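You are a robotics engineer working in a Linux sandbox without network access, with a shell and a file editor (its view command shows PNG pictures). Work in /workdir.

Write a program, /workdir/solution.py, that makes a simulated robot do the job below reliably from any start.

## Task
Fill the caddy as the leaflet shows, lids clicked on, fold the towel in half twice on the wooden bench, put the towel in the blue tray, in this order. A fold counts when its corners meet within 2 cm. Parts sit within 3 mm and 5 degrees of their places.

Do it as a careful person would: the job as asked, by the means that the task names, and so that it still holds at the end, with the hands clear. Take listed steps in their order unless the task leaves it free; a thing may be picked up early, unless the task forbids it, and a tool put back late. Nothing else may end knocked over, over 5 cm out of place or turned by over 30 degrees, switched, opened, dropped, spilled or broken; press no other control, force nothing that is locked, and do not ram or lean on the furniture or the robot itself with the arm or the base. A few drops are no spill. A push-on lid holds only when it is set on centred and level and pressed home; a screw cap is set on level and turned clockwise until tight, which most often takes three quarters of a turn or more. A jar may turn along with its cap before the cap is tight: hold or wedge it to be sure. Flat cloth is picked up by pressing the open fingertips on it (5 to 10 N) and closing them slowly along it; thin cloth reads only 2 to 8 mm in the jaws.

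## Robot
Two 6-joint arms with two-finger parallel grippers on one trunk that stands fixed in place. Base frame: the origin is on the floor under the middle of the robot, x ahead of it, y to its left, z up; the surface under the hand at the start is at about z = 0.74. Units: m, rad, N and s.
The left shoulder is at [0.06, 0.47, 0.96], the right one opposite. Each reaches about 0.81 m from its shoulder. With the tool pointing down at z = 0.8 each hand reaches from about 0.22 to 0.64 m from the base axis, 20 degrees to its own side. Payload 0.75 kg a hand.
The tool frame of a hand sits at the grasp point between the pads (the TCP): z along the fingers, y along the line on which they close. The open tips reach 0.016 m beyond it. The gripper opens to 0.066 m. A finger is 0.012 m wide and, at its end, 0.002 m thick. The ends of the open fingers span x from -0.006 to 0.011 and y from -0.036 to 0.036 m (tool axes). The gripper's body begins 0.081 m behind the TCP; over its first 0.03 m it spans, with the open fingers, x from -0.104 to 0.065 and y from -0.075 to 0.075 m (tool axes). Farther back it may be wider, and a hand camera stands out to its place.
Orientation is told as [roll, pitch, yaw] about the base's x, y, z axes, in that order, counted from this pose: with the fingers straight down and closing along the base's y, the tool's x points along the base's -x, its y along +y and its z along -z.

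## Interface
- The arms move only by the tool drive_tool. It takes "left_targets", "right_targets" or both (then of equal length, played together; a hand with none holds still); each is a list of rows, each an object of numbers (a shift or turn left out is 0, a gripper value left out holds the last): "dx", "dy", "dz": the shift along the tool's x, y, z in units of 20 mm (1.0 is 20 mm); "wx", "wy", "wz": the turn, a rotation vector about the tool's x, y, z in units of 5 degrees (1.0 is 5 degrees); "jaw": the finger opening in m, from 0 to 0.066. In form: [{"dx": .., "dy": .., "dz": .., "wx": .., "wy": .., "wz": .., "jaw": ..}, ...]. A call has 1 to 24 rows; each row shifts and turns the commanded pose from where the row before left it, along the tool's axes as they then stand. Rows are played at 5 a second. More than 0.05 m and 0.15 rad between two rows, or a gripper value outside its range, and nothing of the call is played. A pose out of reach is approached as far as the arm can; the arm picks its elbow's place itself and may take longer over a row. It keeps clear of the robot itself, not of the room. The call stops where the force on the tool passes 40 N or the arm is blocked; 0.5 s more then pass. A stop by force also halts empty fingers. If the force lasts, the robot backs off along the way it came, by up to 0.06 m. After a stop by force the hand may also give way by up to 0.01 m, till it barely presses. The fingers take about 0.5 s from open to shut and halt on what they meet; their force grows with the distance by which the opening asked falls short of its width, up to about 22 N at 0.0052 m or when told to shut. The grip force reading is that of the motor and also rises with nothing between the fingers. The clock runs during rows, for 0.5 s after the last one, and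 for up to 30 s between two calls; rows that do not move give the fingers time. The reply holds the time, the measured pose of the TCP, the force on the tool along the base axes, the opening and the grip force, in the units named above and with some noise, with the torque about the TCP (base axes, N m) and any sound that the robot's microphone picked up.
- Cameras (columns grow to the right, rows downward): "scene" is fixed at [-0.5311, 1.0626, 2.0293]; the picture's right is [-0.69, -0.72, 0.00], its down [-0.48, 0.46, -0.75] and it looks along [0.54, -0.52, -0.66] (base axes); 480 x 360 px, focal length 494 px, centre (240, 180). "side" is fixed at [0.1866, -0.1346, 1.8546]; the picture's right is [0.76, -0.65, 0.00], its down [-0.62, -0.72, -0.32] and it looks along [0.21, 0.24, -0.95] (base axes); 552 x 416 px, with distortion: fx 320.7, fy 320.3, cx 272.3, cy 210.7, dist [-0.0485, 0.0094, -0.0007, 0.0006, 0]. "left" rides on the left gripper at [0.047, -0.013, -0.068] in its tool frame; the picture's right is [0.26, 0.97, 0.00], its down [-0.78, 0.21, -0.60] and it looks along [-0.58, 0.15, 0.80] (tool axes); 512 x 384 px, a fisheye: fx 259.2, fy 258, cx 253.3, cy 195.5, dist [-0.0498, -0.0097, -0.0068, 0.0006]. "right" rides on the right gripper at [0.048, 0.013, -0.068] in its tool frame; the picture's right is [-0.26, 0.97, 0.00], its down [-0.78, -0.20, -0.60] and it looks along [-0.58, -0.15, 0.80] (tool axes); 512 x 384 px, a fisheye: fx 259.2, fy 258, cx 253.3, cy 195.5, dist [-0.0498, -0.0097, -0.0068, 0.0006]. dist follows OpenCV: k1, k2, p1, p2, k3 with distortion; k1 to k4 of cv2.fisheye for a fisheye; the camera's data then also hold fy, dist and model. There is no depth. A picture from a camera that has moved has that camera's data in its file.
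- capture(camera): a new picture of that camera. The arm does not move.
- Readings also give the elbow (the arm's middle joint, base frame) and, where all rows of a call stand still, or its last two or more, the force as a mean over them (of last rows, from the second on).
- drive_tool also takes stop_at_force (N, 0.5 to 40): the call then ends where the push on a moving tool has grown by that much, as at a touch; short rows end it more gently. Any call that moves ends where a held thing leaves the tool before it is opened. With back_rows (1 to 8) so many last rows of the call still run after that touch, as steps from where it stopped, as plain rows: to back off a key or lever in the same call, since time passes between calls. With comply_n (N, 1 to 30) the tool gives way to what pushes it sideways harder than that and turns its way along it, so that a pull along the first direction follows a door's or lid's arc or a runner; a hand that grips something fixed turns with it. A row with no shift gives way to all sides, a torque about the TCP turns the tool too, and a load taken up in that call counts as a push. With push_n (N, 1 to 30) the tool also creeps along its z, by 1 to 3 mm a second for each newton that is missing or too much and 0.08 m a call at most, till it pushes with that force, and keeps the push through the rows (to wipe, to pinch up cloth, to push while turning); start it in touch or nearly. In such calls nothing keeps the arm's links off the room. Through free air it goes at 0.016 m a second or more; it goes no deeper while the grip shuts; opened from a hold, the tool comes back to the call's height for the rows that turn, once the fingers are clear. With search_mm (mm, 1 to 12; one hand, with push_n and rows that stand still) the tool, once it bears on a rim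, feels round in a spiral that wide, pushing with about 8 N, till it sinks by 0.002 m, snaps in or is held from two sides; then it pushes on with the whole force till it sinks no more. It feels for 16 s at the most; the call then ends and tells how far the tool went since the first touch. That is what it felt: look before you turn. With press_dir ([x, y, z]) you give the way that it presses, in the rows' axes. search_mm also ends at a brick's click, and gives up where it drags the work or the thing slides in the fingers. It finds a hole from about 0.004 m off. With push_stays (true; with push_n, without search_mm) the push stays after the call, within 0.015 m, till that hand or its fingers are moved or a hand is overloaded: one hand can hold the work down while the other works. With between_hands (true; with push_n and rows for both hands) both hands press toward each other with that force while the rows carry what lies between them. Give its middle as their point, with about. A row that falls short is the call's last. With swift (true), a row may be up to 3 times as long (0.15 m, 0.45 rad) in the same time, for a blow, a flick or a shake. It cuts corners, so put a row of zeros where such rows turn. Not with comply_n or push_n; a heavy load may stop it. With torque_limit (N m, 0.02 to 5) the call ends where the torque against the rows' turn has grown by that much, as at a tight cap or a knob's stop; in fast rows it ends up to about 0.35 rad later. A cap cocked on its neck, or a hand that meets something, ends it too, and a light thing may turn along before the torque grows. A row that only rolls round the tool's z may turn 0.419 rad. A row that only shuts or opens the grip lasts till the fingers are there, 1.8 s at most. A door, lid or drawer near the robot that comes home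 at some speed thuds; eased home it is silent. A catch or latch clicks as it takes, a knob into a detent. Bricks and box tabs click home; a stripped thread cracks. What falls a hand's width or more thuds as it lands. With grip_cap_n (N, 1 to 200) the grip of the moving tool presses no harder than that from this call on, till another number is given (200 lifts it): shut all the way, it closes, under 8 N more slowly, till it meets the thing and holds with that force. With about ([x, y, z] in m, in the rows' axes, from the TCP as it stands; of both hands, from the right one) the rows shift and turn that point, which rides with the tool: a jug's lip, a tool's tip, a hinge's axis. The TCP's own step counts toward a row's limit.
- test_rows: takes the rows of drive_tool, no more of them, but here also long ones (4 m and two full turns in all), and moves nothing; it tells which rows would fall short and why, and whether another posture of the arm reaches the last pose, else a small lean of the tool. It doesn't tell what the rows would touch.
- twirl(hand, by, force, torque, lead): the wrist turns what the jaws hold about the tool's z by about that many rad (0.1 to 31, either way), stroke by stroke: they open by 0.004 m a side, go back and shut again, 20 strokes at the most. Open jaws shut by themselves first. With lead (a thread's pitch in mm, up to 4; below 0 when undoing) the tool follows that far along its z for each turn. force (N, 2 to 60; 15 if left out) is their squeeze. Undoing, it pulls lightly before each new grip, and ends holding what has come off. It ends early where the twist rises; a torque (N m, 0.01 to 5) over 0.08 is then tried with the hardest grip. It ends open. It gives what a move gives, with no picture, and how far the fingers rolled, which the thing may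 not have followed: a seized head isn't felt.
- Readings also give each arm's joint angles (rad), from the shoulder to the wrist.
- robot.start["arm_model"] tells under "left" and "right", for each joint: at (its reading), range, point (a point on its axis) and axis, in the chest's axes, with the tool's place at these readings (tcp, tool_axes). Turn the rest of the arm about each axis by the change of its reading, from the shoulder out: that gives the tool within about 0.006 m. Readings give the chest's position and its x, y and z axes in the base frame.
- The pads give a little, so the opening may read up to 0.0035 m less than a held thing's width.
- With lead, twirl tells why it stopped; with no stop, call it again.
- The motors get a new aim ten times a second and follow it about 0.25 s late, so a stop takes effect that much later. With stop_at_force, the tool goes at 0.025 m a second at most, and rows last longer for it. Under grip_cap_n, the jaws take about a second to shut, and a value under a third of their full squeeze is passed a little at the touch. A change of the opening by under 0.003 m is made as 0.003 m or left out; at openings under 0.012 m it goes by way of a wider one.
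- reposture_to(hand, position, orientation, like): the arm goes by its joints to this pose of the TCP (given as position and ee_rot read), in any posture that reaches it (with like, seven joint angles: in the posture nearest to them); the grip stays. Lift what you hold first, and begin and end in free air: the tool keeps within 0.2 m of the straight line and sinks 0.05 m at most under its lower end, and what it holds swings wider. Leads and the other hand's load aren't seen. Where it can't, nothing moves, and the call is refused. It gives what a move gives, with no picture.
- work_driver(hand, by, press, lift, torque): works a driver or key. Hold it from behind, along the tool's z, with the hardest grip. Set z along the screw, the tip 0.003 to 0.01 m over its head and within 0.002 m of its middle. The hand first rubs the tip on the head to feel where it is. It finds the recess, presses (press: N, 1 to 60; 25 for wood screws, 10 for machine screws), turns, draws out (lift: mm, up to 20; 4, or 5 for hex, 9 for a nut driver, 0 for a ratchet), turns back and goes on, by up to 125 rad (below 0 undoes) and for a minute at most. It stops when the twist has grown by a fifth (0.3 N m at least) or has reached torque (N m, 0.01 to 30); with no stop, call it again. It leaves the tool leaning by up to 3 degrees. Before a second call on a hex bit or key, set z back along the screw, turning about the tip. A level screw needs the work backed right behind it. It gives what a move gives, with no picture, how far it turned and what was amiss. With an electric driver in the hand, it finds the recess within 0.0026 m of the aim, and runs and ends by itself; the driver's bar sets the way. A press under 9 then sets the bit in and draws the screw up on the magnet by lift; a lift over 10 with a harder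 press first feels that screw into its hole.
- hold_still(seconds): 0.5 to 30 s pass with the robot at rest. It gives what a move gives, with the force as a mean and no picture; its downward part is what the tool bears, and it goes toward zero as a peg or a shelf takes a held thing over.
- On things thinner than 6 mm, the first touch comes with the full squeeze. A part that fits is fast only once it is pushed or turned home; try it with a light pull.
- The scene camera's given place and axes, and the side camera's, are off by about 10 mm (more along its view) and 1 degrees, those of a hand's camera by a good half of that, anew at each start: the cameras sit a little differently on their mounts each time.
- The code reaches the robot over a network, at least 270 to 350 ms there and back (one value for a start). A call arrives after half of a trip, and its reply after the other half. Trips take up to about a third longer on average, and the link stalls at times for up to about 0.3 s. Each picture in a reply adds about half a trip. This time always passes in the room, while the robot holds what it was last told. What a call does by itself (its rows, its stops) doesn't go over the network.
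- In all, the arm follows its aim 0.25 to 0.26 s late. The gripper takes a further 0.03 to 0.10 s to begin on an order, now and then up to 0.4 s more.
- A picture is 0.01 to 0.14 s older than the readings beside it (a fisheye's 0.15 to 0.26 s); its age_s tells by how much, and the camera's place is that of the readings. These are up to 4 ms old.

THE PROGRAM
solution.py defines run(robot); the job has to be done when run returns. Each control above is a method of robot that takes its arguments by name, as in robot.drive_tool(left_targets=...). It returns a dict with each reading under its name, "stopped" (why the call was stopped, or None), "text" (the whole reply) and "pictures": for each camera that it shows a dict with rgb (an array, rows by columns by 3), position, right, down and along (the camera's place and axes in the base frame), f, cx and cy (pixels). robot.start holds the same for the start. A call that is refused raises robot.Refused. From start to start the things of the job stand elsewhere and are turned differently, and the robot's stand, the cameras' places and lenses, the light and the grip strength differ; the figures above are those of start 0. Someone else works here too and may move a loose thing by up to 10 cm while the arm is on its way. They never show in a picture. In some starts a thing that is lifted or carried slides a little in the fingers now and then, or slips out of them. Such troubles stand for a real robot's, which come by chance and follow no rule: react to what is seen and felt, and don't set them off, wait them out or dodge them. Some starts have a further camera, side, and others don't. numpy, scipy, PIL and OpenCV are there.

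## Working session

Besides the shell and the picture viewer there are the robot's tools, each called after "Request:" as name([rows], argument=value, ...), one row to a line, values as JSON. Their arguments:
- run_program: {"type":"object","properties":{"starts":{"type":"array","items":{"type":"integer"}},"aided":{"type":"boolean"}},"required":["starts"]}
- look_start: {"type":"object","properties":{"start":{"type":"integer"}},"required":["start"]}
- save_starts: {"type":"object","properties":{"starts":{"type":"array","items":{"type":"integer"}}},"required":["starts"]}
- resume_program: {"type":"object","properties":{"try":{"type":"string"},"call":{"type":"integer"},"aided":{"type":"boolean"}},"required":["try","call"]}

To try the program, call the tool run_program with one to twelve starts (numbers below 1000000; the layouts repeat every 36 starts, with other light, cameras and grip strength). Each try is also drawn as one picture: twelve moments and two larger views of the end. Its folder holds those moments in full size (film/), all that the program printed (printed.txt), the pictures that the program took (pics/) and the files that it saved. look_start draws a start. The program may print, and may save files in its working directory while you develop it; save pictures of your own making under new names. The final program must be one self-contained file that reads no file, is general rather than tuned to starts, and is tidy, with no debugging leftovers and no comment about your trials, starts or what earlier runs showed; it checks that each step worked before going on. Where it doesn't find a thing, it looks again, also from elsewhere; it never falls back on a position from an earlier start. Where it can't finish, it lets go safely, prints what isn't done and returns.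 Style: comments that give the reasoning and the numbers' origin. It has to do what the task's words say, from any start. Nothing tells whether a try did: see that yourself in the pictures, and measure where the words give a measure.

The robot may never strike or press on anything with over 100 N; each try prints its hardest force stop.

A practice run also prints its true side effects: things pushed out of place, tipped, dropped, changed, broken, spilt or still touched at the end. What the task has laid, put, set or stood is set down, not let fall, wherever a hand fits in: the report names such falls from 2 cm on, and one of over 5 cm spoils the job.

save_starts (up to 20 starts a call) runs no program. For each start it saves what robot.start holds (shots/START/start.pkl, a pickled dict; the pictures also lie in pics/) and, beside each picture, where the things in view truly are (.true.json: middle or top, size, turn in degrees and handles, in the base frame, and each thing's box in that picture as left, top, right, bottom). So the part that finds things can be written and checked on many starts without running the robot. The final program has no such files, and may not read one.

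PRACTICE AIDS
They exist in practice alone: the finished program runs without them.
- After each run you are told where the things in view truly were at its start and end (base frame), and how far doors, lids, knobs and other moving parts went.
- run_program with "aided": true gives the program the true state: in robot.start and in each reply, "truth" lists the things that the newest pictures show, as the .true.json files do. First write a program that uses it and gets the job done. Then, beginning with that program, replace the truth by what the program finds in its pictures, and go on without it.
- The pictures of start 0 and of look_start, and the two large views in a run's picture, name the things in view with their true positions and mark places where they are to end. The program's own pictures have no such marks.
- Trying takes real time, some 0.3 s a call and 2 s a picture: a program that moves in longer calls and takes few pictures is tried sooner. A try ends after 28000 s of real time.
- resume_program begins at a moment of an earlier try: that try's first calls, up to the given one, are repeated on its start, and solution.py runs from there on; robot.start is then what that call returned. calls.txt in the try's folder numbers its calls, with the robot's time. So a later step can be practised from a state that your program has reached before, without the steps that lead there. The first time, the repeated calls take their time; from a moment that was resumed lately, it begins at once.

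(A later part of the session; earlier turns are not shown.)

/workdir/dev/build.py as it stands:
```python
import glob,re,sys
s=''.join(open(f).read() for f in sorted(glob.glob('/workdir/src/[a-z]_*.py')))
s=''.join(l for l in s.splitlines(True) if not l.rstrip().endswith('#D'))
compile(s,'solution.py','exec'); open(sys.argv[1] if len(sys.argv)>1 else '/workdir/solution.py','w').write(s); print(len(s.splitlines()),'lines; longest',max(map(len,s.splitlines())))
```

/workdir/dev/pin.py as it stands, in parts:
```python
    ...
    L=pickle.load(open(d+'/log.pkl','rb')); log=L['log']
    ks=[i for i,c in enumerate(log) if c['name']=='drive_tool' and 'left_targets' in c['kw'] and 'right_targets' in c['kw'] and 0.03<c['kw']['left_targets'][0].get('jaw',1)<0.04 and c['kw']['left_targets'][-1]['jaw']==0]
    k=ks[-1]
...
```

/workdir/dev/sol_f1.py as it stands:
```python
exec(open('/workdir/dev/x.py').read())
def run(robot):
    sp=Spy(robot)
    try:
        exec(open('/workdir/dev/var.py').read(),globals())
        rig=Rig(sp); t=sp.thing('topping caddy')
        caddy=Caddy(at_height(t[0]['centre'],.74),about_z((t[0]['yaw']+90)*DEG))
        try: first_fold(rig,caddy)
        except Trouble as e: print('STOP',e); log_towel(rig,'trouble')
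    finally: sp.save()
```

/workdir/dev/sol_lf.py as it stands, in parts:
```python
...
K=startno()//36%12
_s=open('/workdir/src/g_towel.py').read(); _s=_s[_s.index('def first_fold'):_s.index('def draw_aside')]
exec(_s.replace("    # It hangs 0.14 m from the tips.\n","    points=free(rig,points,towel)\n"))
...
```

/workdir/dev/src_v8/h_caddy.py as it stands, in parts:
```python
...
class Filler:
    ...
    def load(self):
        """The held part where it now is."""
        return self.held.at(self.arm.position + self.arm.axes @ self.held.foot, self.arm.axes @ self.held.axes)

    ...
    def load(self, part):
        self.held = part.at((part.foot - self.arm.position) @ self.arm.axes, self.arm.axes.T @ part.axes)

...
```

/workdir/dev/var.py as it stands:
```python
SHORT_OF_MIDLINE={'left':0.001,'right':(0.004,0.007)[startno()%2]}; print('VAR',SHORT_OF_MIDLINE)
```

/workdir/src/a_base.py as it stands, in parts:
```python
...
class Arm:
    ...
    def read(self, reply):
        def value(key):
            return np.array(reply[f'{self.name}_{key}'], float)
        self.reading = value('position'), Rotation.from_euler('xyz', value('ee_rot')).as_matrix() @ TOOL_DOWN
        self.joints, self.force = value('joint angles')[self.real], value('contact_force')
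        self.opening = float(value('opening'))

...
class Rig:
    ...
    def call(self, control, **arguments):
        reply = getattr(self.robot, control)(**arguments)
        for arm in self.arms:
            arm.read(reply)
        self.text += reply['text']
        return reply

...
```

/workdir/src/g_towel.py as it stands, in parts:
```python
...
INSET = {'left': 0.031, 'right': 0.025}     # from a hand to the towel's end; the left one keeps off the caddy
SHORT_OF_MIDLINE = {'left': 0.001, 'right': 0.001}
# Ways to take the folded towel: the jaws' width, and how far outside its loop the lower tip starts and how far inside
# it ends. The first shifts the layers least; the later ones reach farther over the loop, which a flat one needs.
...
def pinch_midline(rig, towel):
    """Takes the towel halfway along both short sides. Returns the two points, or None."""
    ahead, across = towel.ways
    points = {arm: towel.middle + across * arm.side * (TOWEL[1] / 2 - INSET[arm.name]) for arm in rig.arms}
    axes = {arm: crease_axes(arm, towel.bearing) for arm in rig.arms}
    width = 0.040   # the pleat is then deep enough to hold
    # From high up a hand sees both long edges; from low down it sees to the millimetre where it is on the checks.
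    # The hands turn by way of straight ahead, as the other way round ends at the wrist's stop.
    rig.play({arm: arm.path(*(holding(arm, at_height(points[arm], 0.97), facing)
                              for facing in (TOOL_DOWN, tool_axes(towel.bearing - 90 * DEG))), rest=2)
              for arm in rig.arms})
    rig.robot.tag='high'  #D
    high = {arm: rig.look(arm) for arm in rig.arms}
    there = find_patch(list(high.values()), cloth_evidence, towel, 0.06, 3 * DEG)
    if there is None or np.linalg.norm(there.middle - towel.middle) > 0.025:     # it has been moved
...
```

Request:
run_program(starts=[325,2112,2113,2114,2115,2116,2117,2118,2119,2120,2121,2122], aided=true)

```text
start 325: the program ran to its end; ended at 132 s after 55 calls; force stops 0; side effects: tea towel is still touched; picture: runs/095_start325/film.png
truly, at the start (base frame, m): topping caddy middle [0.335, 0.405, 0.755], turned -89.0 degrees; syrup bottle middle [0.757, 0.385, 0.799], turned -43.0 degrees; oil bottle middle [0.587, 0.401, 0.799], turned 126.0 degrees; sugar shaker middle [0.555, 0.505, 0.772], turned 92.0 degrees; cocoa shaker middle [0.484, 0.4, 0.772], turned -149.0 degrees; bottle lid middle [0.525, 0.315, 0.757], turned 18.0 degrees; bottle lid middle [0.649, 0.578, 0.757], turned 133.0 degrees; shaker lid middle [0.278, 0.556, 0.747], turned -27.0 degrees; shaker lid middle [0.446, 0.489, 0.747], turned 150.0 degrees; towel middle [0.452, 0.054, 0.741], its own corners [[0.286, -0.179, 0.741], [0.604, -0.183, 0.741], [0.611, 0.279, 0.741], [0.294, 0.282, 0.743]], 100% lying open; wooden bench top [0.56, 0.05, 0.74], turned -90.0 degrees; blue tray top [0.415, -0.315, 0.745], turned -90.0 degrees; blue tray middle [0.415, -0.315, 0.755], turned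 -90.0 degrees
truly, at the end (base frame, m): topping caddy middle [0.335, 0.405, 0.755], turned -89.0 degrees; syrup bottle middle [0.757, 0.385, 0.799], turned -43.0 degrees; oil bottle middle [0.587, 0.401, 0.799], turned 126.0 degrees; sugar shaker middle [0.555, 0.505, 0.772], turned 92.0 degrees; cocoa shaker middle [0.484, 0.4, 0.772], turned -149.0 degrees; bottle lid middle [0.525, 0.315, 0.757], turned 18.0 degrees; bottle lid middle [0.649, 0.578, 0.757], turned 133.0 degrees; shaker lid middle [0.278, 0.556, 0.747], turned -27.0 degrees; shaker lid middle [0.446, 0.489, 0.747], turned 150.0 degrees; towel middle [0.401, 0.05, 0.744], its own corners [[0.468, -0.187, 0.742], [0.441, -0.187, 0.742], [0.484, 0.269, 0.743], [0.485, 0.275, 0.741]], 51% lying open; wooden bench top [0.56, 0.05, 0.74], turned -90.0 degrees; blue tray top [0.415, -0.315, 0.745], turned -90.0 degrees; blue tray middle [0.415, -0.315, 0.755], turned -90.0 degrees; topping set leaflet middle [0.749, 0.013, 0.873], turned -94.0 degrees

start 2112: the program ran to its end; ended at 63 s after 26 calls; force stops 0; side effects: tea towel is still touched; picture: runs/095_start2112/film.png
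truly, at the start (base frame, m): topping caddy middle [0.322, 0.382, 0.755], turned -76.0 degrees; syrup bottle middle [0.412, 0.57, 0.799], turned -17.0 degrees; oil bottle middle [0.551, 0.331, 0.799], turned -62.0 degrees; sugar shaker middle [0.69, 0.475, 0.772], turned -8.0 degrees; cocoa shaker middle [0.598, 0.421, 0.772], turned 142.0 degrees; bottle lid middle [0.703, 0.409, 0.757], turned 116.0 degrees; bottle lid middle [0.53, 0.427, 0.757], turned 87.0 degrees; shaker lid middle [0.622, 0.587, 0.747], turned 4.0 degrees; shaker lid middle [0.678, 0.307, 0.747], turned 139.0 degrees; towel middle [0.452, 0.054, 0.741], its own corners [[0.286, -0.179, 0.741], [0.604, -0.183, 0.741], [0.611, 0.279, 0.741], [0.294, 0.282, 0.743]], 100% lying open; wooden bench top [0.56, 0.05, 0.74], turned -90.0 degrees; blue tray top [0.415, -0.315, 0.745], turned -90.0 degrees; blue tray middle [0.415, -0.315, 0.755], turned -90.0 degrees
truly, at the end (base frame, m): topping caddy middle [0.322, 0.382, 0.755], turned -76.0 degrees; syrup bottle middle [0.412, 0.57, 0.799], turned -17.0 degrees; oil bottle middle [0.551, 0.331, 0.799], turned -62.0 degrees; sugar shaker middle [0.69, 0.475, 0.772], turned -8.0 degrees; cocoa shaker middle [0.598, 0.421, 0.772], turned 142.0 degrees; bottle lid middle [0.703, 0.409, 0.757], turned 116.0 degrees; bottle lid middle [0.53, 0.427, 0.757], turned 87.0 degrees; shaker lid middle [0.622, 0.587, 0.747], turned 4.0 degrees; shaker lid middle [0.678, 0.307, 0.747], turned 139.0 degrees; towel middle [0.392, 0.052, 0.745], its own corners [[0.458, -0.187, 0.741], [0.47, -0.18, 0.741], [0.465, 0.281, 0.742], [0.464, 0.274, 0.741]], 50% lying open; wooden bench top [0.56, 0.05, 0.74], turned -90.0 degrees; blue tray top [0.415, -0.315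, 0.745], turned -90.0 degrees; blue tray middle [0.415, -0.315, 0.755], turned -90.0 degrees

start 2113: the program ran to its end; ended at 69 s after 27 calls; force stops 0; side effects: tea towel is still touched; picture: runs/095_start2113/film.png
truly, at the start (base frame, m): topping caddy middle [0.358, 0.368, 0.755], turned -86.0 degrees; syrup bottle middle [0.743, 0.449, 0.799], turned -123.0 degrees; oil bottle middle [0.589, 0.397, 0.799], turned -176.0 degrees; sugar shaker middle [0.635, 0.474, 0.772], turned 48.0 degrees; cocoa shaker middle [0.34, 0.549, 0.772], turned 158.0 degrees; bottle lid middle [0.564, 0.576, 0.757], turned -1.0 degrees; bottle lid middle [0.473, 0.363, 0.757], turned -87.0 degrees; shaker lid middle [0.493, 0.545, 0.747], turned -47.0 degrees; shaker lid middle [0.667, 0.552, 0.747], turned 90.0 degrees; towel middle [0.474, 0.071, 0.741], its own corners [[0.303, -0.157, 0.741], [0.619, -0.17, 0.741], [0.64, 0.291, 0.741], [0.325, 0.298, 0.754]], 100% lying open; wooden bench top [0.56, 0.05, 0.74], turned -90.0 degrees; blue tray top [0.415, -0.315, 0.745], turned -90.0 degrees
truly, at the end (base frame, m): topping caddy middle [0.358, 0.368, 0.755], turned -86.0 degrees; syrup bottle middle [0.743, 0.449, 0.799], turned -123.0 degrees; oil bottle middle [0.589, 0.397, 0.799], turned -176.0 degrees; sugar shaker middle [0.635, 0.474, 0.772], turned 48.0 degrees; cocoa shaker middle [0.34, 0.549, 0.772], turned 158.0 degrees; bottle lid middle [0.564, 0.576, 0.757], turned -1.0 degrees; bottle lid middle [0.473, 0.363, 0.757], turned -87.0 degrees; shaker lid middle [0.493, 0.545, 0.747], turned -47.0 degrees; shaker lid middle [0.667, 0.552, 0.747], turned 90.0 degrees; towel middle [0.4, 0.036, 0.743], its own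 corners [[0.455, -0.204, 0.741], [0.472, -0.197, 0.741], [0.475, 0.264, 0.742], [0.475, 0.257, 0.741]], 52% lying open; wooden bench top [0.56, 0.05, 0.74], turned -90.0 degrees; blue tray top [0.415, -0.315, 0.745], turned -90.0 degrees; blue tray middle [0.415, -0.315, 0.755], turned -90.0 degrees; topping set leaflet middle [0.751, 0.081, 0.873], turned -98.0 degrees

start 2114: the program ran to its end; ended at 58 s after 26 calls; force stops 0; side effects: tea towel is still touched; picture: runs/095_start2114/film.png
truly, at the start (base frame, m): topping caddy middle [0.359, 0.385, 0.755], turned -91.0 degrees; syrup bottle middle [0.441, 0.527, 0.799], turned -64.0 degrees; oil bottle middle [0.483, 0.385, 0.799], turned 30.0 degrees; sugar shaker middle [0.732, 0.539, 0.772], turned -57.0 degrees; cocoa shaker middle [0.722, 0.312, 0.772], turned -133.0 degrees; bottle lid middle [0.444, 0.627, 0.757], turned 66.0 degrees; bottle lid middle [0.506, 0.32, 0.757], turned -22.0 degrees; shaker lid middle [0.359, 0.54, 0.747], turned -98.0 degrees; shaker lid middle [0.604, 0.439, 0.747], turned -49.0 degrees; towel middle [0.452, 0.054, 0.741], its own corners [[0.286, -0.179, 0.741], [0.604, -0.183, 0.741], [0.611, 0.279, 0.741], [0.294, 0.282, 0.743]], 100% lying open; wooden bench top [0.56, 0.05, 0.74], turned -90.0 degrees; blue tray top [0.415, -0.315, 0.745], turned -90.0 degrees; blue tray middle [0.415, -0.315, 0.755], turned -90.0 degrees; topping set leaflet middle [0.766, 0.013, 0.873], turned -84.0 degrees
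truly, at the end (base frame, m): topping caddy middle [0.359, 0.385, 0.755], turned -91.0 degrees; syrup bottle middle [0.441, 0.527, 0.799], turned -64.0 degrees; oil bottle middle [0.483, 0.385, 0.799], turned 30.0 degrees; sugar shaker middle [0.732, 0.539, 0.772], turned -57.0 degrees; cocoa shaker middle [0.722, 0.312, 0.772], turned -133.0 degrees; bottle lid middle [0.444, 0.627, 0.757], turned 66.0 degrees; bottle lid middle [0.506, 0.32, 0.757], turned -22.0 degrees; shaker lid middle [0.359, 0.54, 0.747], turned -98.0 degrees; shaker lid middle [0.604, 0.439, 0.747], turned -49.0 degrees; towel middle [0.398, 0.046, 0.745], its own corners [[0.456, -0.194, 0.742], [0.47, -0.188, 0.741], [0.477, 0.273, 0.742], [0.476, 0.267, 0.741]], 50% lying open; wooden bench top [0.56, 0.05, 0.74], turned -90.0 degrees; blue tray top [0.415, -0.315, 0.745], turned -90.0 degrees; blue tray middle [0.415, -0.315, 0.755], turned -90.0 degrees

start 2115: the program ran to its end; ended at 184 s after 79 calls; force stops 0; side effects: none; picture: runs/095_start2115/film.png
truly, at the start (base frame, m): topping caddy middle [0.274, 0.355, 0.755], turned -92.0 degrees; syrup bottle middle [0.676, 0.338, 0.799], turned -69.0 degrees; oil bottle middle [0.294, 0.467, 0.799], turned -145.0 degrees; sugar shaker middle [0.663, 0.256, 0.772], turned -96.0 degrees; cocoa shaker middle [0.612, 0.525, 0.772], turned 117.0 degrees; bottle lid middle [0.546, 0.45, 0.757], turned 2.0 degrees; bottle lid middle [0.733, 0.297, 0.757], turned -2.0 degrees; shaker lid middle [0.398, 0.367, 0.747], turned -124.0 degrees; shaker lid middle [0.56, 0.326, 0.747], turned -148.0 degrees; towel middle [0.455, 0.017, 0.741], its own corners [[0.285, -0.212, 0.741], [0.601, -0.223, 0.741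], [0.617, 0.237, 0.747], [0.302, 0.248, 0.743]], 100% lying open; wooden bench top [0.51, 0.0, 0.74], turned -90.0 degrees; blue tray top [0.365, -0.365, 0.745], turned -90.0 degrees; topping set leaflet middle [0.709, -0.003, 0.873], turned -90.0 degrees; blue tray middle [0.365, -0.365, 0.755], turned -90.0 degrees
truly, at the end (base frame, m): topping caddy middle [0.274, 0.355, 0.755], turned -92.0 degrees; syrup bottle middle [0.676, 0.338, 0.799], turned -69.0 degrees; oil bottle middle [0.294, 0.467, 0.799], turned -145.0 degrees; sugar shaker middle [0.663, 0.256, 0.772], turned -96.0 degrees; cocoa shaker middle [0.612, 0.525, 0.772], turned 117.0 degrees; bottle lid middle [0.546, 0.45, 0.757], turned 2.0 degrees; bottle lid middle [0.733, 0.297, 0.757], turned -2.0 degrees; shaker lid middle [0.398, 0.367, 0.747], turned -124.0 degrees; shaker lid middle [0.56, 0.326, 0.747], turned -148.0 degrees; towel middle [0.429, 0.022, 0.742], its own corners [[0.3, -0.224, 0.741], [0.566, -0.206, 0.741], [0.557, 0.255, 0.741], [0.274, 0.237, 0.743]], 92% lying open; wooden bench top [0.51, 0.0, 0.74], turned -90.0 degrees; blue tray top [0.365, -0.365, 0.745], turned -90.0 degrees; blue tray middle [0.365, -0.365, 0.755], turned -90.0 degrees; topping set leaflet middle [0.709, -0.003, 0.873], turned -90.0 degrees

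start 2116: the program ran to its end; ended at 63 s after 26 calls; force stops 0; side effects: tea towel is still touched; picture: runs/095_start2116/film.png
truly, at the start (base frame, m): topping caddy middle [0.358, 0.354, 0.755], turned -87.0 degrees; syrup bottle middle [0.466, 0.575, 0.799], turned 156.0 degrees; oil bottle middle [0.572, 0.387, 0.799], turned -75.0 degrees; sugar shaker middle [0.606, 0.456, 0.772], turned -174.0 degrees; cocoa shaker middle [0.64, 0.339, 0.772], turned -35.0 degrees; bottle lid middle [0.622, 0.272, 0.757], turned -58.0 degrees; bottle lid middle [0.477, 0.36, 0.757], turned -65.0 degrees; shaker lid middle [0.778, 0.401, 0.747], turned 96.0 degrees; shaker lid middle [0.518, 0.479, 0.747], turned 2.0 degrees; towel middle [0.463, 0.008, 0.741], its own corners [[0.315, -0.236, 0.741], [0.631, -0.217, 0.741], [0.605, 0.244, 0.741], [0.289, 0.225, 0.743]], 100% lying open; wooden bench top [0.61, 0.0, 0.74], turned -90.0 degrees; blue tray top [0.465, -0.365, 0.745], turned -90.0 degrees
truly, at the end (base frame, m): topping caddy middle [0.358, 0.354, 0.755], turned -87.0 degrees; syrup bottle middle [0.466, 0.575, 0.799], turned 156.0 degrees; oil bottle middle [0.572, 0.387, 0.799], turned -75.0 degrees; sugar shaker middle [0.606, 0.456, 0.772], turned -174.0 degrees; cocoa shaker middle [0.64, 0.339, 0.772], turned -35.0 degrees; bottle lid middle [0.622, 0.272, 0.757], turned -58.0 degrees; bottle lid middle [0.477, 0.36, 0.757], turned -65.0 degrees; shaker lid middle [0.778, 0.401, 0.747], turned 96.0 degrees; shaker lid middle [0.518, 0.479, 0.747], turned 2.0 degrees; towel middle [0.437, 0.007, 0.744], its own corners [[0.494, -0.234, 0.742], [0.515, -0.224, 0.741], [0.51, 0.238, 0.742], [0.512, 0.227, 0.741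]], 51% lying open; wooden bench top [0.61, 0.0, 0.74], turned -90.0 degrees; blue tray top [0.465, -0.365, 0.745], turned -90.0 degrees; blue tray middle [0.465, -0.365, 0.755], turned -90.0 degrees

start 2117: the program ran to its end; ended at 63 s after 27 calls; force stops 0; side effects: tea towel is still touched; picture: runs/095_start2117/film.png
truly, at the start (base frame, m): topping caddy middle [0.384, 0.378, 0.755], turned -91.0 degrees; syrup bottle middle [0.748, 0.291, 0.799], turned -55.0 degrees; oil bottle middle [0.543, 0.476, 0.799], turned 102.0 degrees; sugar shaker middle [0.536, 0.375, 0.772], turned 158.0 degrees; cocoa shaker middle [0.495, 0.287, 0.772], turned -67.0 degrees; bottle lid middle [0.601, 0.413, 0.757], turned 83.0 degrees; bottle lid middle [0.63, 0.324, 0.757], turned -117.0 degrees; shaker lid middle [0.429, 0.537, 0.747], turned 168.0 degrees; shaker lid middle [0.702, 0.366, 0.747], turned -146.0 degrees; towel middle [0.531, -0.008, 0.741], its own corners [[0.368, -0.243, 0.741], [0.685, -0.243, 0.741], [0.688, 0.218, 0.741], [0.371, 0.219, 0.743]], 100% lying open; wooden bench top [0.61, 0.0, 0.74], turned -90.0 degrees; blue tray top [0.465, -0.365, 0.745], turned -90.0 degrees; blue tray middle [0.465, -0.365, 0.755], turned -90.0 degrees
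truly, at the end (base frame, m): topping caddy middle [0.384, 0.378, 0.755], turned -91.0 degrees; syrup bottle middle [0.748, 0.291, 0.799], turned -55.0 degrees; oil bottle middle [0.543, 0.476, 0.799], turned 102.0 degrees; sugar shaker middle [0.536, 0.375, 0.772], turned 158.0 degrees; cocoa shaker middle [0.495, 0.287, 0.772], turned -67.0 degrees; bottle lid middle [0.601, 0.413, 0.757], turned 83.0 degrees; bottle lid middle [0.63, 0.324, 0.757], turned -117.0 degrees; shaker lid middle [0.429, 0.537, 0.747], turned 168.0 degrees; shaker lid middle [0.702, 0.366, 0.747], turned -146.0 degrees; towel middle [0.436, -0.004, 0.745], its own corners [[0.491, -0.248, 0.741], [0.516, -0.206, 0.743], [0.506, 0.228, 0.741], [0.509, 0.213, 0.741]], 53% lying open; wooden bench top [0.61, 0.0, 0.74], turned -90.0 degrees; blue tray top [0.465, -0.365, 0.745], turned -90.0 degrees; blue tray middle [0.465, -0.365, 0.755], turned -90.0 degrees

start 2118: the program ran to its end; ended at 62 s after 26 calls; force stops 0; side effects: tea towel is still touched; picture: runs/095_start2118/film.png
truly, at the start (base frame, m): topping caddy middle [0.368, 0.389, 0.755], turned -124.0 degrees; syrup bottle middle [0.573, 0.321, 0.799], turned 126.0 degrees; oil bottle middle [0.389, 0.575, 0.799], turned 29.0 degrees; sugar shaker middle [0.624, 0.617, 0.772], turned 21.0 degrees; cocoa shaker middle [0.744, 0.36, 0.772], turned -74.0 degrees; bottle lid middle [0.617, 0.438, 0.757], turned -2.0 degrees; bottle lid middle [0.524, 0.43, 0.757], turned 34.0 degrees; shaker lid middle [0.682, 0.288, 0.747], turned -2.0 degrees; shaker lid middle [0.705, 0.45, 0.747], turned -22.0 degrees; towel middle [0.432, 0.06, 0.741], its own corners [[0.271, -0.176, 0.741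], [0.588, -0.174, 0.741], [0.587, 0.287, 0.741], [0.27, 0.285, 0.743]], 100% lying open; wooden bench top [0.56, 0.05, 0.74], turned -90.0 degrees; blue tray top [0.415, -0.315, 0.745], turned -90.0 degrees
truly, at the end (base frame, m): topping caddy middle [0.368, 0.389, 0.755], turned -124.0 degrees; syrup bottle middle [0.573, 0.321, 0.799], turned 126.0 degrees; oil bottle middle [0.389, 0.575, 0.799], turned 29.0 degrees; sugar shaker middle [0.624, 0.617, 0.772], turned 21.0 degrees; cocoa shaker middle [0.744, 0.36, 0.772], turned -74.0 degrees; bottle lid middle [0.617, 0.438, 0.757], turned -2.0 degrees; bottle lid middle [0.524, 0.43, 0.757], turned 34.0 degrees; shaker lid middle [0.682, 0.288, 0.747], turned -2.0 degrees; shaker lid middle [0.705, 0.45, 0.747], turned -22.0 degrees; towel middle [0.393, 0.045, 0.745], its own corners [[0.457, -0.193, 0.741], [0.467, -0.189, 0.741], [0.468, 0.273, 0.742], [0.469, 0.267, 0.741]], 51% lying open; wooden bench top [0.56, 0.05, 0.74], turned -90.0 degrees; blue tray top [0.415, -0.315, 0.745], turned -90.0 degrees; blue tray middle [0.415, -0.315, 0.755], turned -90.0 degrees

start 2119: the program ran to its end; ended at 59 s after 26 calls; force stops 0; side effects: tea towel is still touched; picture: runs/095_start2119/film.png
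truly, at the start (base frame, m): topping caddy middle [0.263, 0.376, 0.755], turned -95.0 degrees; syrup bottle middle [0.584, 0.522, 0.799], turned 75.0 degrees; oil bottle middle [0.377, 0.464, 0.799], turned 179.0 degrees; sugar shaker middle [0.473, 0.466, 0.772], turned 30.0 degrees; cocoa shaker middle [0.563, 0.317, 0.772], turned -162.0 degrees; bottle lid middle [0.586, 0.448, 0.757], turned -111.0 degrees; bottle lid middle [0.298, 0.492, 0.757], turned -167.0 degrees; shaker lid middle [0.439, 0.352, 0.747], turned 37.0 degrees; shaker lid middle [0.449, 0.566, 0.747], turned -106.0 degrees; towel middle [0.389, 0.047, 0.741], its own corners [[0.224, -0.187, 0.741], [0.542, -0.189, 0.741], [0.547, 0.272, 0.741], [0.23, 0.275, 0.743]], 100% lying open; wooden bench top [0.51, 0.05, 0.74], turned -90.0 degrees; blue tray top [0.365, -0.315, 0.745], turned -90.0 degrees; blue tray middle [0.365, -0.315, 0.755], turned -90.0 degrees
truly, at the end (base frame, m): topping caddy middle [0.263, 0.376, 0.755], turned -95.0 degrees; syrup bottle middle [0.584, 0.522, 0.799], turned 75.0 degrees; oil bottle middle [0.377, 0.464, 0.799], turned 179.0 degrees; sugar shaker middle [0.473, 0.466, 0.772], turned 30.0 degrees; cocoa shaker middle [0.563, 0.317, 0.772], turned -162.0 degrees; bottle lid middle [0.586, 0.448, 0.757], turned -111.0 degrees; bottle lid middle [0.298, 0.492, 0.757], turned -167.0 degrees; shaker lid middle [0.439, 0.352, 0.747], turned 37.0 degrees; shaker lid middle [0.449, 0.566, 0.747], turned -106.0 degrees; towel middle [0.372, 0.051, 0.746], its own corners [[0.404, -0.197, 0.743], [0.449, -0.176, 0.741], [0.456, 0.284, 0.745], [0.451, 0.262, 0.741]], 51% lying open; wooden bench top [0.51, 0.05, 0.74], turned -90.0 degrees; blue tray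 top [0.365, -0.315, 0.745], turned -90.0 degrees; blue tray middle [0.365, -0.315, 0.755], turned -90.0 degrees; topping set leaflet middle [0.723, 0.117, 0.873], turned -90.0 degrees

start 2120: the program ran to its end; ended at 64 s after 26 calls; force stops 0; side effects: tea towel is still touched; picture: runs/095_start2120/film.png
truly, at the start (base frame, m): topping caddy middle [0.311, 0.373, 0.755], turned -95.0 degrees; syrup bottle middle [0.447, 0.565, 0.799], turned -163.0 degrees; oil bottle middle [0.513, 0.332, 0.799], turned 123.0 degrees; sugar shaker middle [0.476, 0.464, 0.772], turned -64.0 degrees; cocoa shaker middle [0.673, 0.308, 0.772], turned -139.0 degrees; bottle lid middle [0.584, 0.611, 0.757], turned 112.0 degrees; bottle lid middle [0.36, 0.524, 0.757], turned -80.0 degrees; shaker lid middle [0.594, 0.398, 0.747], turned -36.0 degrees; shaker lid middle [0.42, 0.377, 0.747], turned 96.0 degrees; towel middle [0.452, 0.054, 0.741], its own corners [[0.286, -0.179, 0.741], [0.604, -0.183, 0.741], [0.611, 0.279, 0.741], [0.294, 0.282, 0.743]], 100% lying open; wooden bench top [0.56, 0.05, 0.74], turned -90.0 degrees; blue tray top [0.415, -0.315, 0.745], turned -90.0 degrees; blue tray middle [0.415, -0.315, 0.755], turned -90.0 degrees
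truly, at the end (base frame, m): topping caddy middle [0.311, 0.373, 0.755], turned -95.0 degrees; syrup bottle middle [0.447, 0.565, 0.799], turned -163.0 degrees; oil bottle middle [0.513, 0.332, 0.799], turned 123.0 degrees; sugar shaker middle [0.476, 0.464, 0.772], turned -64.0 degrees; cocoa shaker middle [0.673, 0.308, 0.772], turned -139.0 degrees; bottle lid middle [0.584, 0.611, 0.757], turned 112.0 degrees; bottle lid middle [0.36, 0.524, 0.757], turned -80.0 degrees; shaker lid middle [0.594, 0.398, 0.747], turned -36.0 degrees; shaker lid middle [0.42, 0.377, 0.747], turned 96.0 degrees; towel middle [0.394, 0.044, 0.744], its own corners [[0.461, -0.194, 0.742], [0.474, -0.187, 0.741], [0.463, 0.273, 0.743], [0.464, 0.267, 0.741]], 51% lying open; wooden bench top [0.56, 0.05, 0.74], turned -90.0 degrees; blue tray top [0.415, -0.315, 0.745], turned -90.0 degrees; blue tray middle [0.415, -0.315, 0.755], turned -90.0 degrees

start 2121: the program ran to its end; ended at 61 s after 26 calls; force stops 0; side effects: tea towel is still touched; picture: runs/095_start2121/film.png
truly, at the start (base frame, m): topping caddy middle [0.328, 0.375, 0.755], turned -96.0 degrees; syrup bottle middle [0.746, 0.447, 0.799], turned 85.0 degrees; oil bottle middle [0.448, 0.44, 0.799], turned -83.0 degrees; sugar shaker middle [0.362, 0.579, 0.772], turned -167.0 degrees; cocoa shaker middle [0.586, 0.346, 0.772], turned 28.0 degrees; bottle lid middle [0.609, 0.414, 0.757], turned -77.0 degrees; bottle lid middle [0.524, 0.576, 0.757], turned 178.0 degrees; shaker lid middle [0.46, 0.333, 0.747], turned -105.0 degrees; shaker lid middle [0.595, 0.483, 0.747], turned -65.0 degrees; towel middle [0.411, 0.057, 0.741], its own corners [[0.239, -0.172, 0.741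], [0.556, -0.184, 0.741], [0.576, 0.277, 0.741], [0.259, 0.289, 0.743]], 100% lying open; wooden bench top [0.56, 0.05, 0.74], turned -90.0 degrees; blue tray top [0.415, -0.315, 0.745], turned -90.0 degrees; blue tray middle [0.415, -0.315, 0.755], turned -90.0 degrees; topping set leaflet middle [0.769, 0.012, 0.873], turned -95.0 degrees
truly, at the end (base frame, m): topping caddy middle [0.328, 0.375, 0.755], turned -96.0 degrees; syrup bottle middle [0.746, 0.447, 0.799], turned 85.0 degrees; oil bottle middle [0.448, 0.44, 0.799], turned -83.0 degrees; sugar shaker middle [0.362, 0.579, 0.772], turned -167.0 degrees; cocoa shaker middle [0.586, 0.346, 0.772], turned 28.0 degrees; bottle lid middle [0.609, 0.414, 0.757], turned -77.0 degrees; bottle lid middle [0.524, 0.576, 0.757], turned 178.0 degrees; shaker lid middle [0.46, 0.333, 0.747], turned -105.0 degrees; shaker lid middle [0.595, 0.483, 0.747], turned -65.0 degrees; towel middle [0.39, 0.05, 0.745], its own corners [[0.432, -0.198, 0.742], [0.475, -0.175, 0.741], [0.464, 0.286, 0.741], [0.462, 0.263, 0.741]], 52% lying open; wooden bench top [0.56, 0.05, 0.74], turned -90.0 degrees; blue tray top [0.415, -0.315, 0.745], turned -90.0 degrees; blue tray middle [0.415, -0.315, 0.755], turned -90.0 degrees

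start 2122: the program ran to its end; ended at 65 s after 26 calls; force stops 0; side effects: tea towel is still touched; picture: runs/095_start2122/film.png
truly, at the start (base frame, m): topping caddy middle [0.395, 0.346, 0.755], turned 76.0 degrees; syrup bottle middle [0.476, 0.505, 0.799], turned -70.0 degrees; oil bottle middle [0.538, 0.354, 0.799], turned -31.0 degrees; sugar shaker middle [0.375, 0.506, 0.772], turned -129.0 degrees; cocoa shaker middle [0.64, 0.266, 0.772], turned -133.0 degrees; bottle lid middle [0.552, 0.496, 0.757], turned -105.0 degrees; bottle lid middle [0.656, 0.453, 0.757], turned 50.0 degrees; shaker lid middle [0.558, 0.268, 0.747], turned -76.0 degrees; shaker lid middle [0.731, 0.332, 0.747], turned -95.0 degrees; towel middle [0.502, 0.004, 0.741], its own corners [[0.336, -0.229, 0.741], [0.654, -0.233, 0.741], [0.661, 0.229, 0.741], [0.344, 0.232, 0.743]], 100% lying open; wooden bench top [0.61, 0.0, 0.74], turned -90.0 degrees; blue tray top [0.465, -0.365, 0.745], turned -90.0 degrees; blue tray middle [0.465, -0.365, 0.755], turned -90.0 degrees
truly, at the end (base frame, m): topping caddy middle [0.395, 0.346, 0.755], turned 76.0 degrees; syrup bottle middle [0.476, 0.505, 0.799], turned -70.0 degrees; oil bottle middle [0.538, 0.354, 0.799], turned -31.0 degrees; sugar shaker middle [0.375, 0.506, 0.772], turned -129.0 degrees; cocoa shaker middle [0.64, 0.266, 0.772], turned -133.0 degrees; bottle lid middle [0.552, 0.496, 0.757], turned -105.0 degrees; bottle lid middle [0.656, 0.453, 0.757], turned 50.0 degrees; shaker lid middle [0.558, 0.268, 0.747], turned -76.0 degrees; shaker lid middle [0.731, 0.332, 0.747], turned -95.0 degrees; towel middle [0.434, -0.005, 0.744], its own corners [[0.497, -0.244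, 0.741], [0.507, -0.239, 0.741], [0.507, 0.223, 0.742], [0.507, 0.217, 0.741]], 51% lying open; wooden bench top [0.61, 0.0, 0.74], turned -90.0 degrees; blue tray top [0.465, -0.365, 0.745], turned -90.0 degrees; blue tray middle [0.465, -0.365, 0.755], turned -90.0 degrees
```

```bash
cd /workdir; python dev/build.py; python dev/pin.py 95 95; head -5 runs/095_start325/out.txt; head -4 runs/095_start325/calls.txt; grep -l STOP runs/095*/out.txt
```

```text
1979 lines; longest 127
t325 | r m=-40 near  14 far -18 dx -2.5 dz  0.1 z 758 jaw 2.5,2.7 | l m= -1 near  16 far -21 dx  0.5 dz  0.1 z 757 jaw 2.2,2.2  top 0.767
2118 | r m= -3 near  15 far -24 dx  1.0 dz -0.1 z 755 jaw 2.1,2.1 | l m= -1 near  16 far -22 dx -2.9 dz  0.0 z 758 jaw 2.6,2.6  top 0.743
2122 | r m= -3 near  18 far -21 dx -1.1 dz  0.1 z 758 jaw 2.2,2.2 | l m=  0 near  18 far -21 dx -3.6 dz -0.3 z 758 jaw 2.2,2.2  top 0.743
2112 | r m= -1 near  14 far -23 dx -0.6 dz  0.1 z 758 jaw 2.4,2.4 | l m=  1 near  15 far -21 dx -0.9 dz  0.1 z 758 jaw 2.4,2.4  top 0.743
2120 | r m=  0 near  18 far -21 dx -0.4 dz  0.1 z 757 jaw 2.2,2.2 | l m= -1 near  16 far -21 dx -0.6 dz  0.2 z 759 jaw 2.5,2.5  top 0.743
2114 | r m=  1 near  13 far -25 dx -1.0 dz  0.1 z 757 jaw 1.9,1.9 | l m=  1 near  16 far -22 dx -1.5 dz  0.0 z 757 jaw 2.2,2.2  top 0.743
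2113 | r m=  4 near  13 far -25 dx -0.8 dz  0.3 z 758 jaw 2.3,2.3 | l m=  0 near  15 far -23 dx -0.1 dz  0.2 z 757 jaw 2.3,2.3  P top 0.754
2116 | r m=  8 near  14 far -24 dx -1.1 dz -0.1 z 759 jaw 2.5,2.5 | l m= -2 near  15 far -22 dx -1.5 dz  0.0 z 758 jaw 2.4,2.4  top 0.743
2117 | r m= 12 near  16 far -14 dx  0.5 dz  0.1 z 757 jaw 2.1,2.1 | l m= -3 near  12 far -23 dx -2.6 dz -0.2 z 759 jaw 2.1,2.1  P top 0.743
2121 | r m= 30 near  30 far -16 dx -2.7 dz  0.0 z 759 jaw 2.2,2.2 | l m=  1 near  16 far -24 dx -2.3 dz -0.3 z 760 jaw 2.0,2.0  top 0.743
2119 | r m= 32 near  35 far -14 dx -0.2 dz  0.2 z 757 jaw 2.2,2.2 | l m=  5 near  22 far -22 dx -0.1 dz -0.5 z 756 jaw 2.2,2.2  top 0.743
VAR {'left': 0.001, 'right': 0.007}
[2] STOPPED stopped in row 10 (right hand): the arm was blocked; the commanded pose is now the measured one
[12] start corners [[286, -179, 741], [604, -183, 741], [611, 279, 741], [294, 282, 743]] top 0.743 open 1.0 d01 318 d23 317 d03 461 d12 462 
pinched [0.0, 0.002]
[38] start corners [[303, -183, 741], [574, -196, 741], [624, 263, 741], [308, 279, 743]] top 0.767 open 0.97 d01 271 d23 316 d03 462 d12 461 
1 3.0 s reposture_to
2 6.5 s drive_tool
3 9.4 s reposture_to
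4 11.2 s drive_tool
runs/095_start2115/out.txt
runs/095_start325/out.txt
```

```bash
cd /workdir; python - <<'EOF'
import pickle
L=pickle.load(open('runs/095_start325/log.pkl','rb'))
print(L['start']['right_joint angles'],L['start']['right_position'])
for c in L['log'][:4]:
    r=c['reply']; print(c['name'],{k:v for k,v in c['kw'].items() if 'targets' not in k},r['right_position'],r['right_joint angles'],r['stopped'])
    for row in c['kw'].get('right_targets',[]): print('   ',{k:round(v,2) for k,v in row.items()})
print(L['log'][0]['reply']['text'])
EOF
cat runs/095_start2115/out.txt | cut -c1-170
```

```text
[1.173, 1.072, 0.0, 0.199, 0.002, 1.911, 1.162] [0.281, 0.0562, 0.9402]
reposture_to {'hand': 'right', 'position': [0.3, -0.22, 1.06], 'orientation': [0.0, 0.0, 0.0], 'like': [0.8, 0.0, 0.0, 1.6, 0.0, 1.6, 0.8]} [0.3873, -0.0705, 1.0625] [0.883, 0.937, 0.0, 0.021, 0.003, 2.213, 0.887] None
drive_tool {} [0.4037, -0.0835, 1.0596] [0.812, 0.939, 0.0, 0.033, 0.103, 2.208, 0.784] stopped in row 10 (right hand): the arm was blocked; the commanded pose is now the measured one
    {'dx': -1.27, 'dy': 2.1, 'dz': 0.04, 'wx': 0.27, 'wy': 0.65, 'wz': -0.38, 'jaw': 0.07}
    {'dx': -1.35, 'dy': 2.04, 'dz': -0.06, 'wx': -0.02, 'wy': 0.34, 'wz': -0.41, 'jaw': 0.07}
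    {'dx': 0.8, 'dy': -1.19, 'dz': 0.1, 'wx': -0.01, 'wy': 0.34, 'wz': -0.32, 'jaw': 0.07}
    {'dx': 1.01, 'dy': -1.41, 'dz': 0.15, 'wx': -0.01, 'wy': 0.34, 'wz': -0.41, 'jaw': 0.07}
    {'dx': 1.05, 'dy': -1.37, 'dz': 0.18, 'wx': -0.01, 'wy': 0.33, 'wz': -0.41, 'jaw': 0.07}
    {'dx': 0.0, 'dy': 0.0, 'dz': 0.0, 'wx': -0.0, 'wy': 0.0, 'wz': -0.0, 'jaw': 0.07}
    {'dx': 0.0, 'dy': 0.0, 'dz': 0.0, 'wx': -0.0, 'wy': 0.0, 'wz': -0.0, 'jaw': 0.07}
    {'dx': 0.0, 'dy': 0.0, 'dz': 0.0, 'wx': -0.0, 'wy': 0.0, 'wz': -0.0, 'jaw': 0.07}
    {'dx': 0.0, 'dy': 0.0, 'dz': 0.0, 'wx': -0.0, 'wy': 0.0, 'wz': -0.0, 'jaw': 0.07}
    {'dx': 0.0, 'dy': 0.0, 'dz': 0.0, 'wx': -0.0, 'wy': 0.0, 'wz': -0.0, 'jaw': 0.07}
reposture_to {'hand': 'right', 'position': [0.3, -0.22, 1.06], 'orientation': [0.0, 0.0, 0.0], 'like': [0.8, 0.0, 0.0, 1.6, 0.0, 1.6, 0.8]} [0.2981, -0.2206, 1.0468] [0.806, -0.017, 0.0, 1.637, 0.005, 1.569, 0.801] None
drive_tool {} [0.3004, -0.2209, 1.0528] [0.749, 0.066, 0.0, 1.527, 0.096, 1.719, 0.581] None
    {'dx': -0.06, 'dy': -0.01, 'dz': 0.38, 'wx': 0.26, 'wy': 1.24, 'wz': -1.01, 'jaw': 0.07}
    {'dx': -0.01, 'dy': 0.0, 'dz': -0.33, 'wx': -0.07, 'wy': 0.78, 'wz': -0.98, 'jaw': 0.07}
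    {'dx': 0.0, 'dy': 0.0, 'dz': 0.0, 'wx': -0.0, 'wy': -0.0, 'wz': -0.0, 'jaw': 0.07}
    {'dx': 0.0, 'dy': 0.0, 'dz': 0.0, 'wx': -0.0, 'wy': -0.0, 'wz': -0.0, 'jaw': 0.07}
t: 3.0
left_position: [0.333, 0.47, 1.0257]
left_ee_rot: [0.002, 0.015, 0.0]
left_contact_force: [0.0, 0.5, -0.5]
left_ft_torque: [0.0, 0.05, -0.02]
left_opening: 0.066
left_gripper_force: 0.0
left_joint angles: [0.002, -0.264, 0.0, 1.969, -0.002, 1.454, 0.0]
left_elbow: [0.0391, 0.4699, 1.265]
right_position: [0.3873, -0.0705, 1.0625]
right_ee_rot: [-0.021, 0.021, -0.002]
right_contact_force: [-6.1, -7.4, -10.9]
right_ft_torque: [0.03, -0.09, -0.11]
right_opening: 0.066
right_gripper_force: 0.1
right_joint angles: [0.883, 0.937, 0.0, 0.021, 0.003, 2.213, 0.887]
right_elbow: [0.2357, -0.2562, 1.0898]
chest position: [-0.0001, -0.0002, 0.96]
chest axes: [[1.0, 0.0, 0.0], [0.0, 1.0, 0.0], [0.0, 0.0, 1.0]]
VAR {'left': 0.001, 'right': 0.007}
[10] start corners [[285, -212, 741], [601, -223, 741], [617, 237, 747], [302, 248, 743]] top 0.754 open 1.0 d01 316 d23 315 d03 460 d12 460 
pinched [0.0021, 0.0]
[36] start corners [[285, -205, 741], [603, -213, 741], [596, 248, 741], [324, 255, 743]] top 0.767 open 0.97 d01 318 d23 272 d03 461 d12 461 
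pinched [0.0021, 0.0]
[62] start corners [[286, -210, 741], [600, -205, 741], [579, 256, 741], [301, 252, 743]] top 0.766 open 0.97 d01 314 d23 278 d03 462 d12 461 
pinched [0.0, 0.0021]
STOP the towel cannot be picked up
[79] trouble corners [[300, -224, 741], [566, -206, 741], [557, 255, 741], [274, 237, 743]] top 0.763 open 0.92 d01 266 d23 283 d03 461 d12 461 
```

```bash
cd /workdir; python - <<'EOF'
s=open('src/g_towel.py').read()
s=s.replace("    width = 0.040   # the pleat is then deep enough to hold\n","    width = PLEAT\n")
s=s.replace("SHORT_OF_MIDLINE = {'left': 0.001, 'right': 0.001}\n","SHORT_OF_MIDLINE = {'left': 0.001, 'right': 0.0025}\nPLEAT = 0.040\n")
open('src/g_towel.py','w').write(s)
s=open('src/a_base.py').read()
s=s.replace('''        for arm in self.arms:
            if arm.joints[2] < 0.4:     # rad; 12 mm short of full stretch
''','''        for arm in self.arms * 3:   # while it isn't locked, reposture_to also goes straight and can lock it
            if arm.joints[2] < 0.4:     # rad; the arm is longest at 0.2
''')
open('src/a_base.py','w').write(s)
s=open('dev/pin.py').read()
s=s.replace("0.03<c['kw']['left_targets'][0].get('jaw',1)<0.04","0.025<c['kw']['left_targets'][0].get('jaw',1)<0.055")
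open('dev/pin.py','w').write(s)
EOF
echo "PLEAT=0.046; SHORT_OF_MIDLINE={'left':(0.003,-0.003)[startno()//2%2],'right':(0.006,-0.002)[startno()%2]}; print('VAR',SHORT_OF_MIDLINE)" > dev/var.py; cp dev/sol_f1.py solution.py
```

```text
(no output)
```

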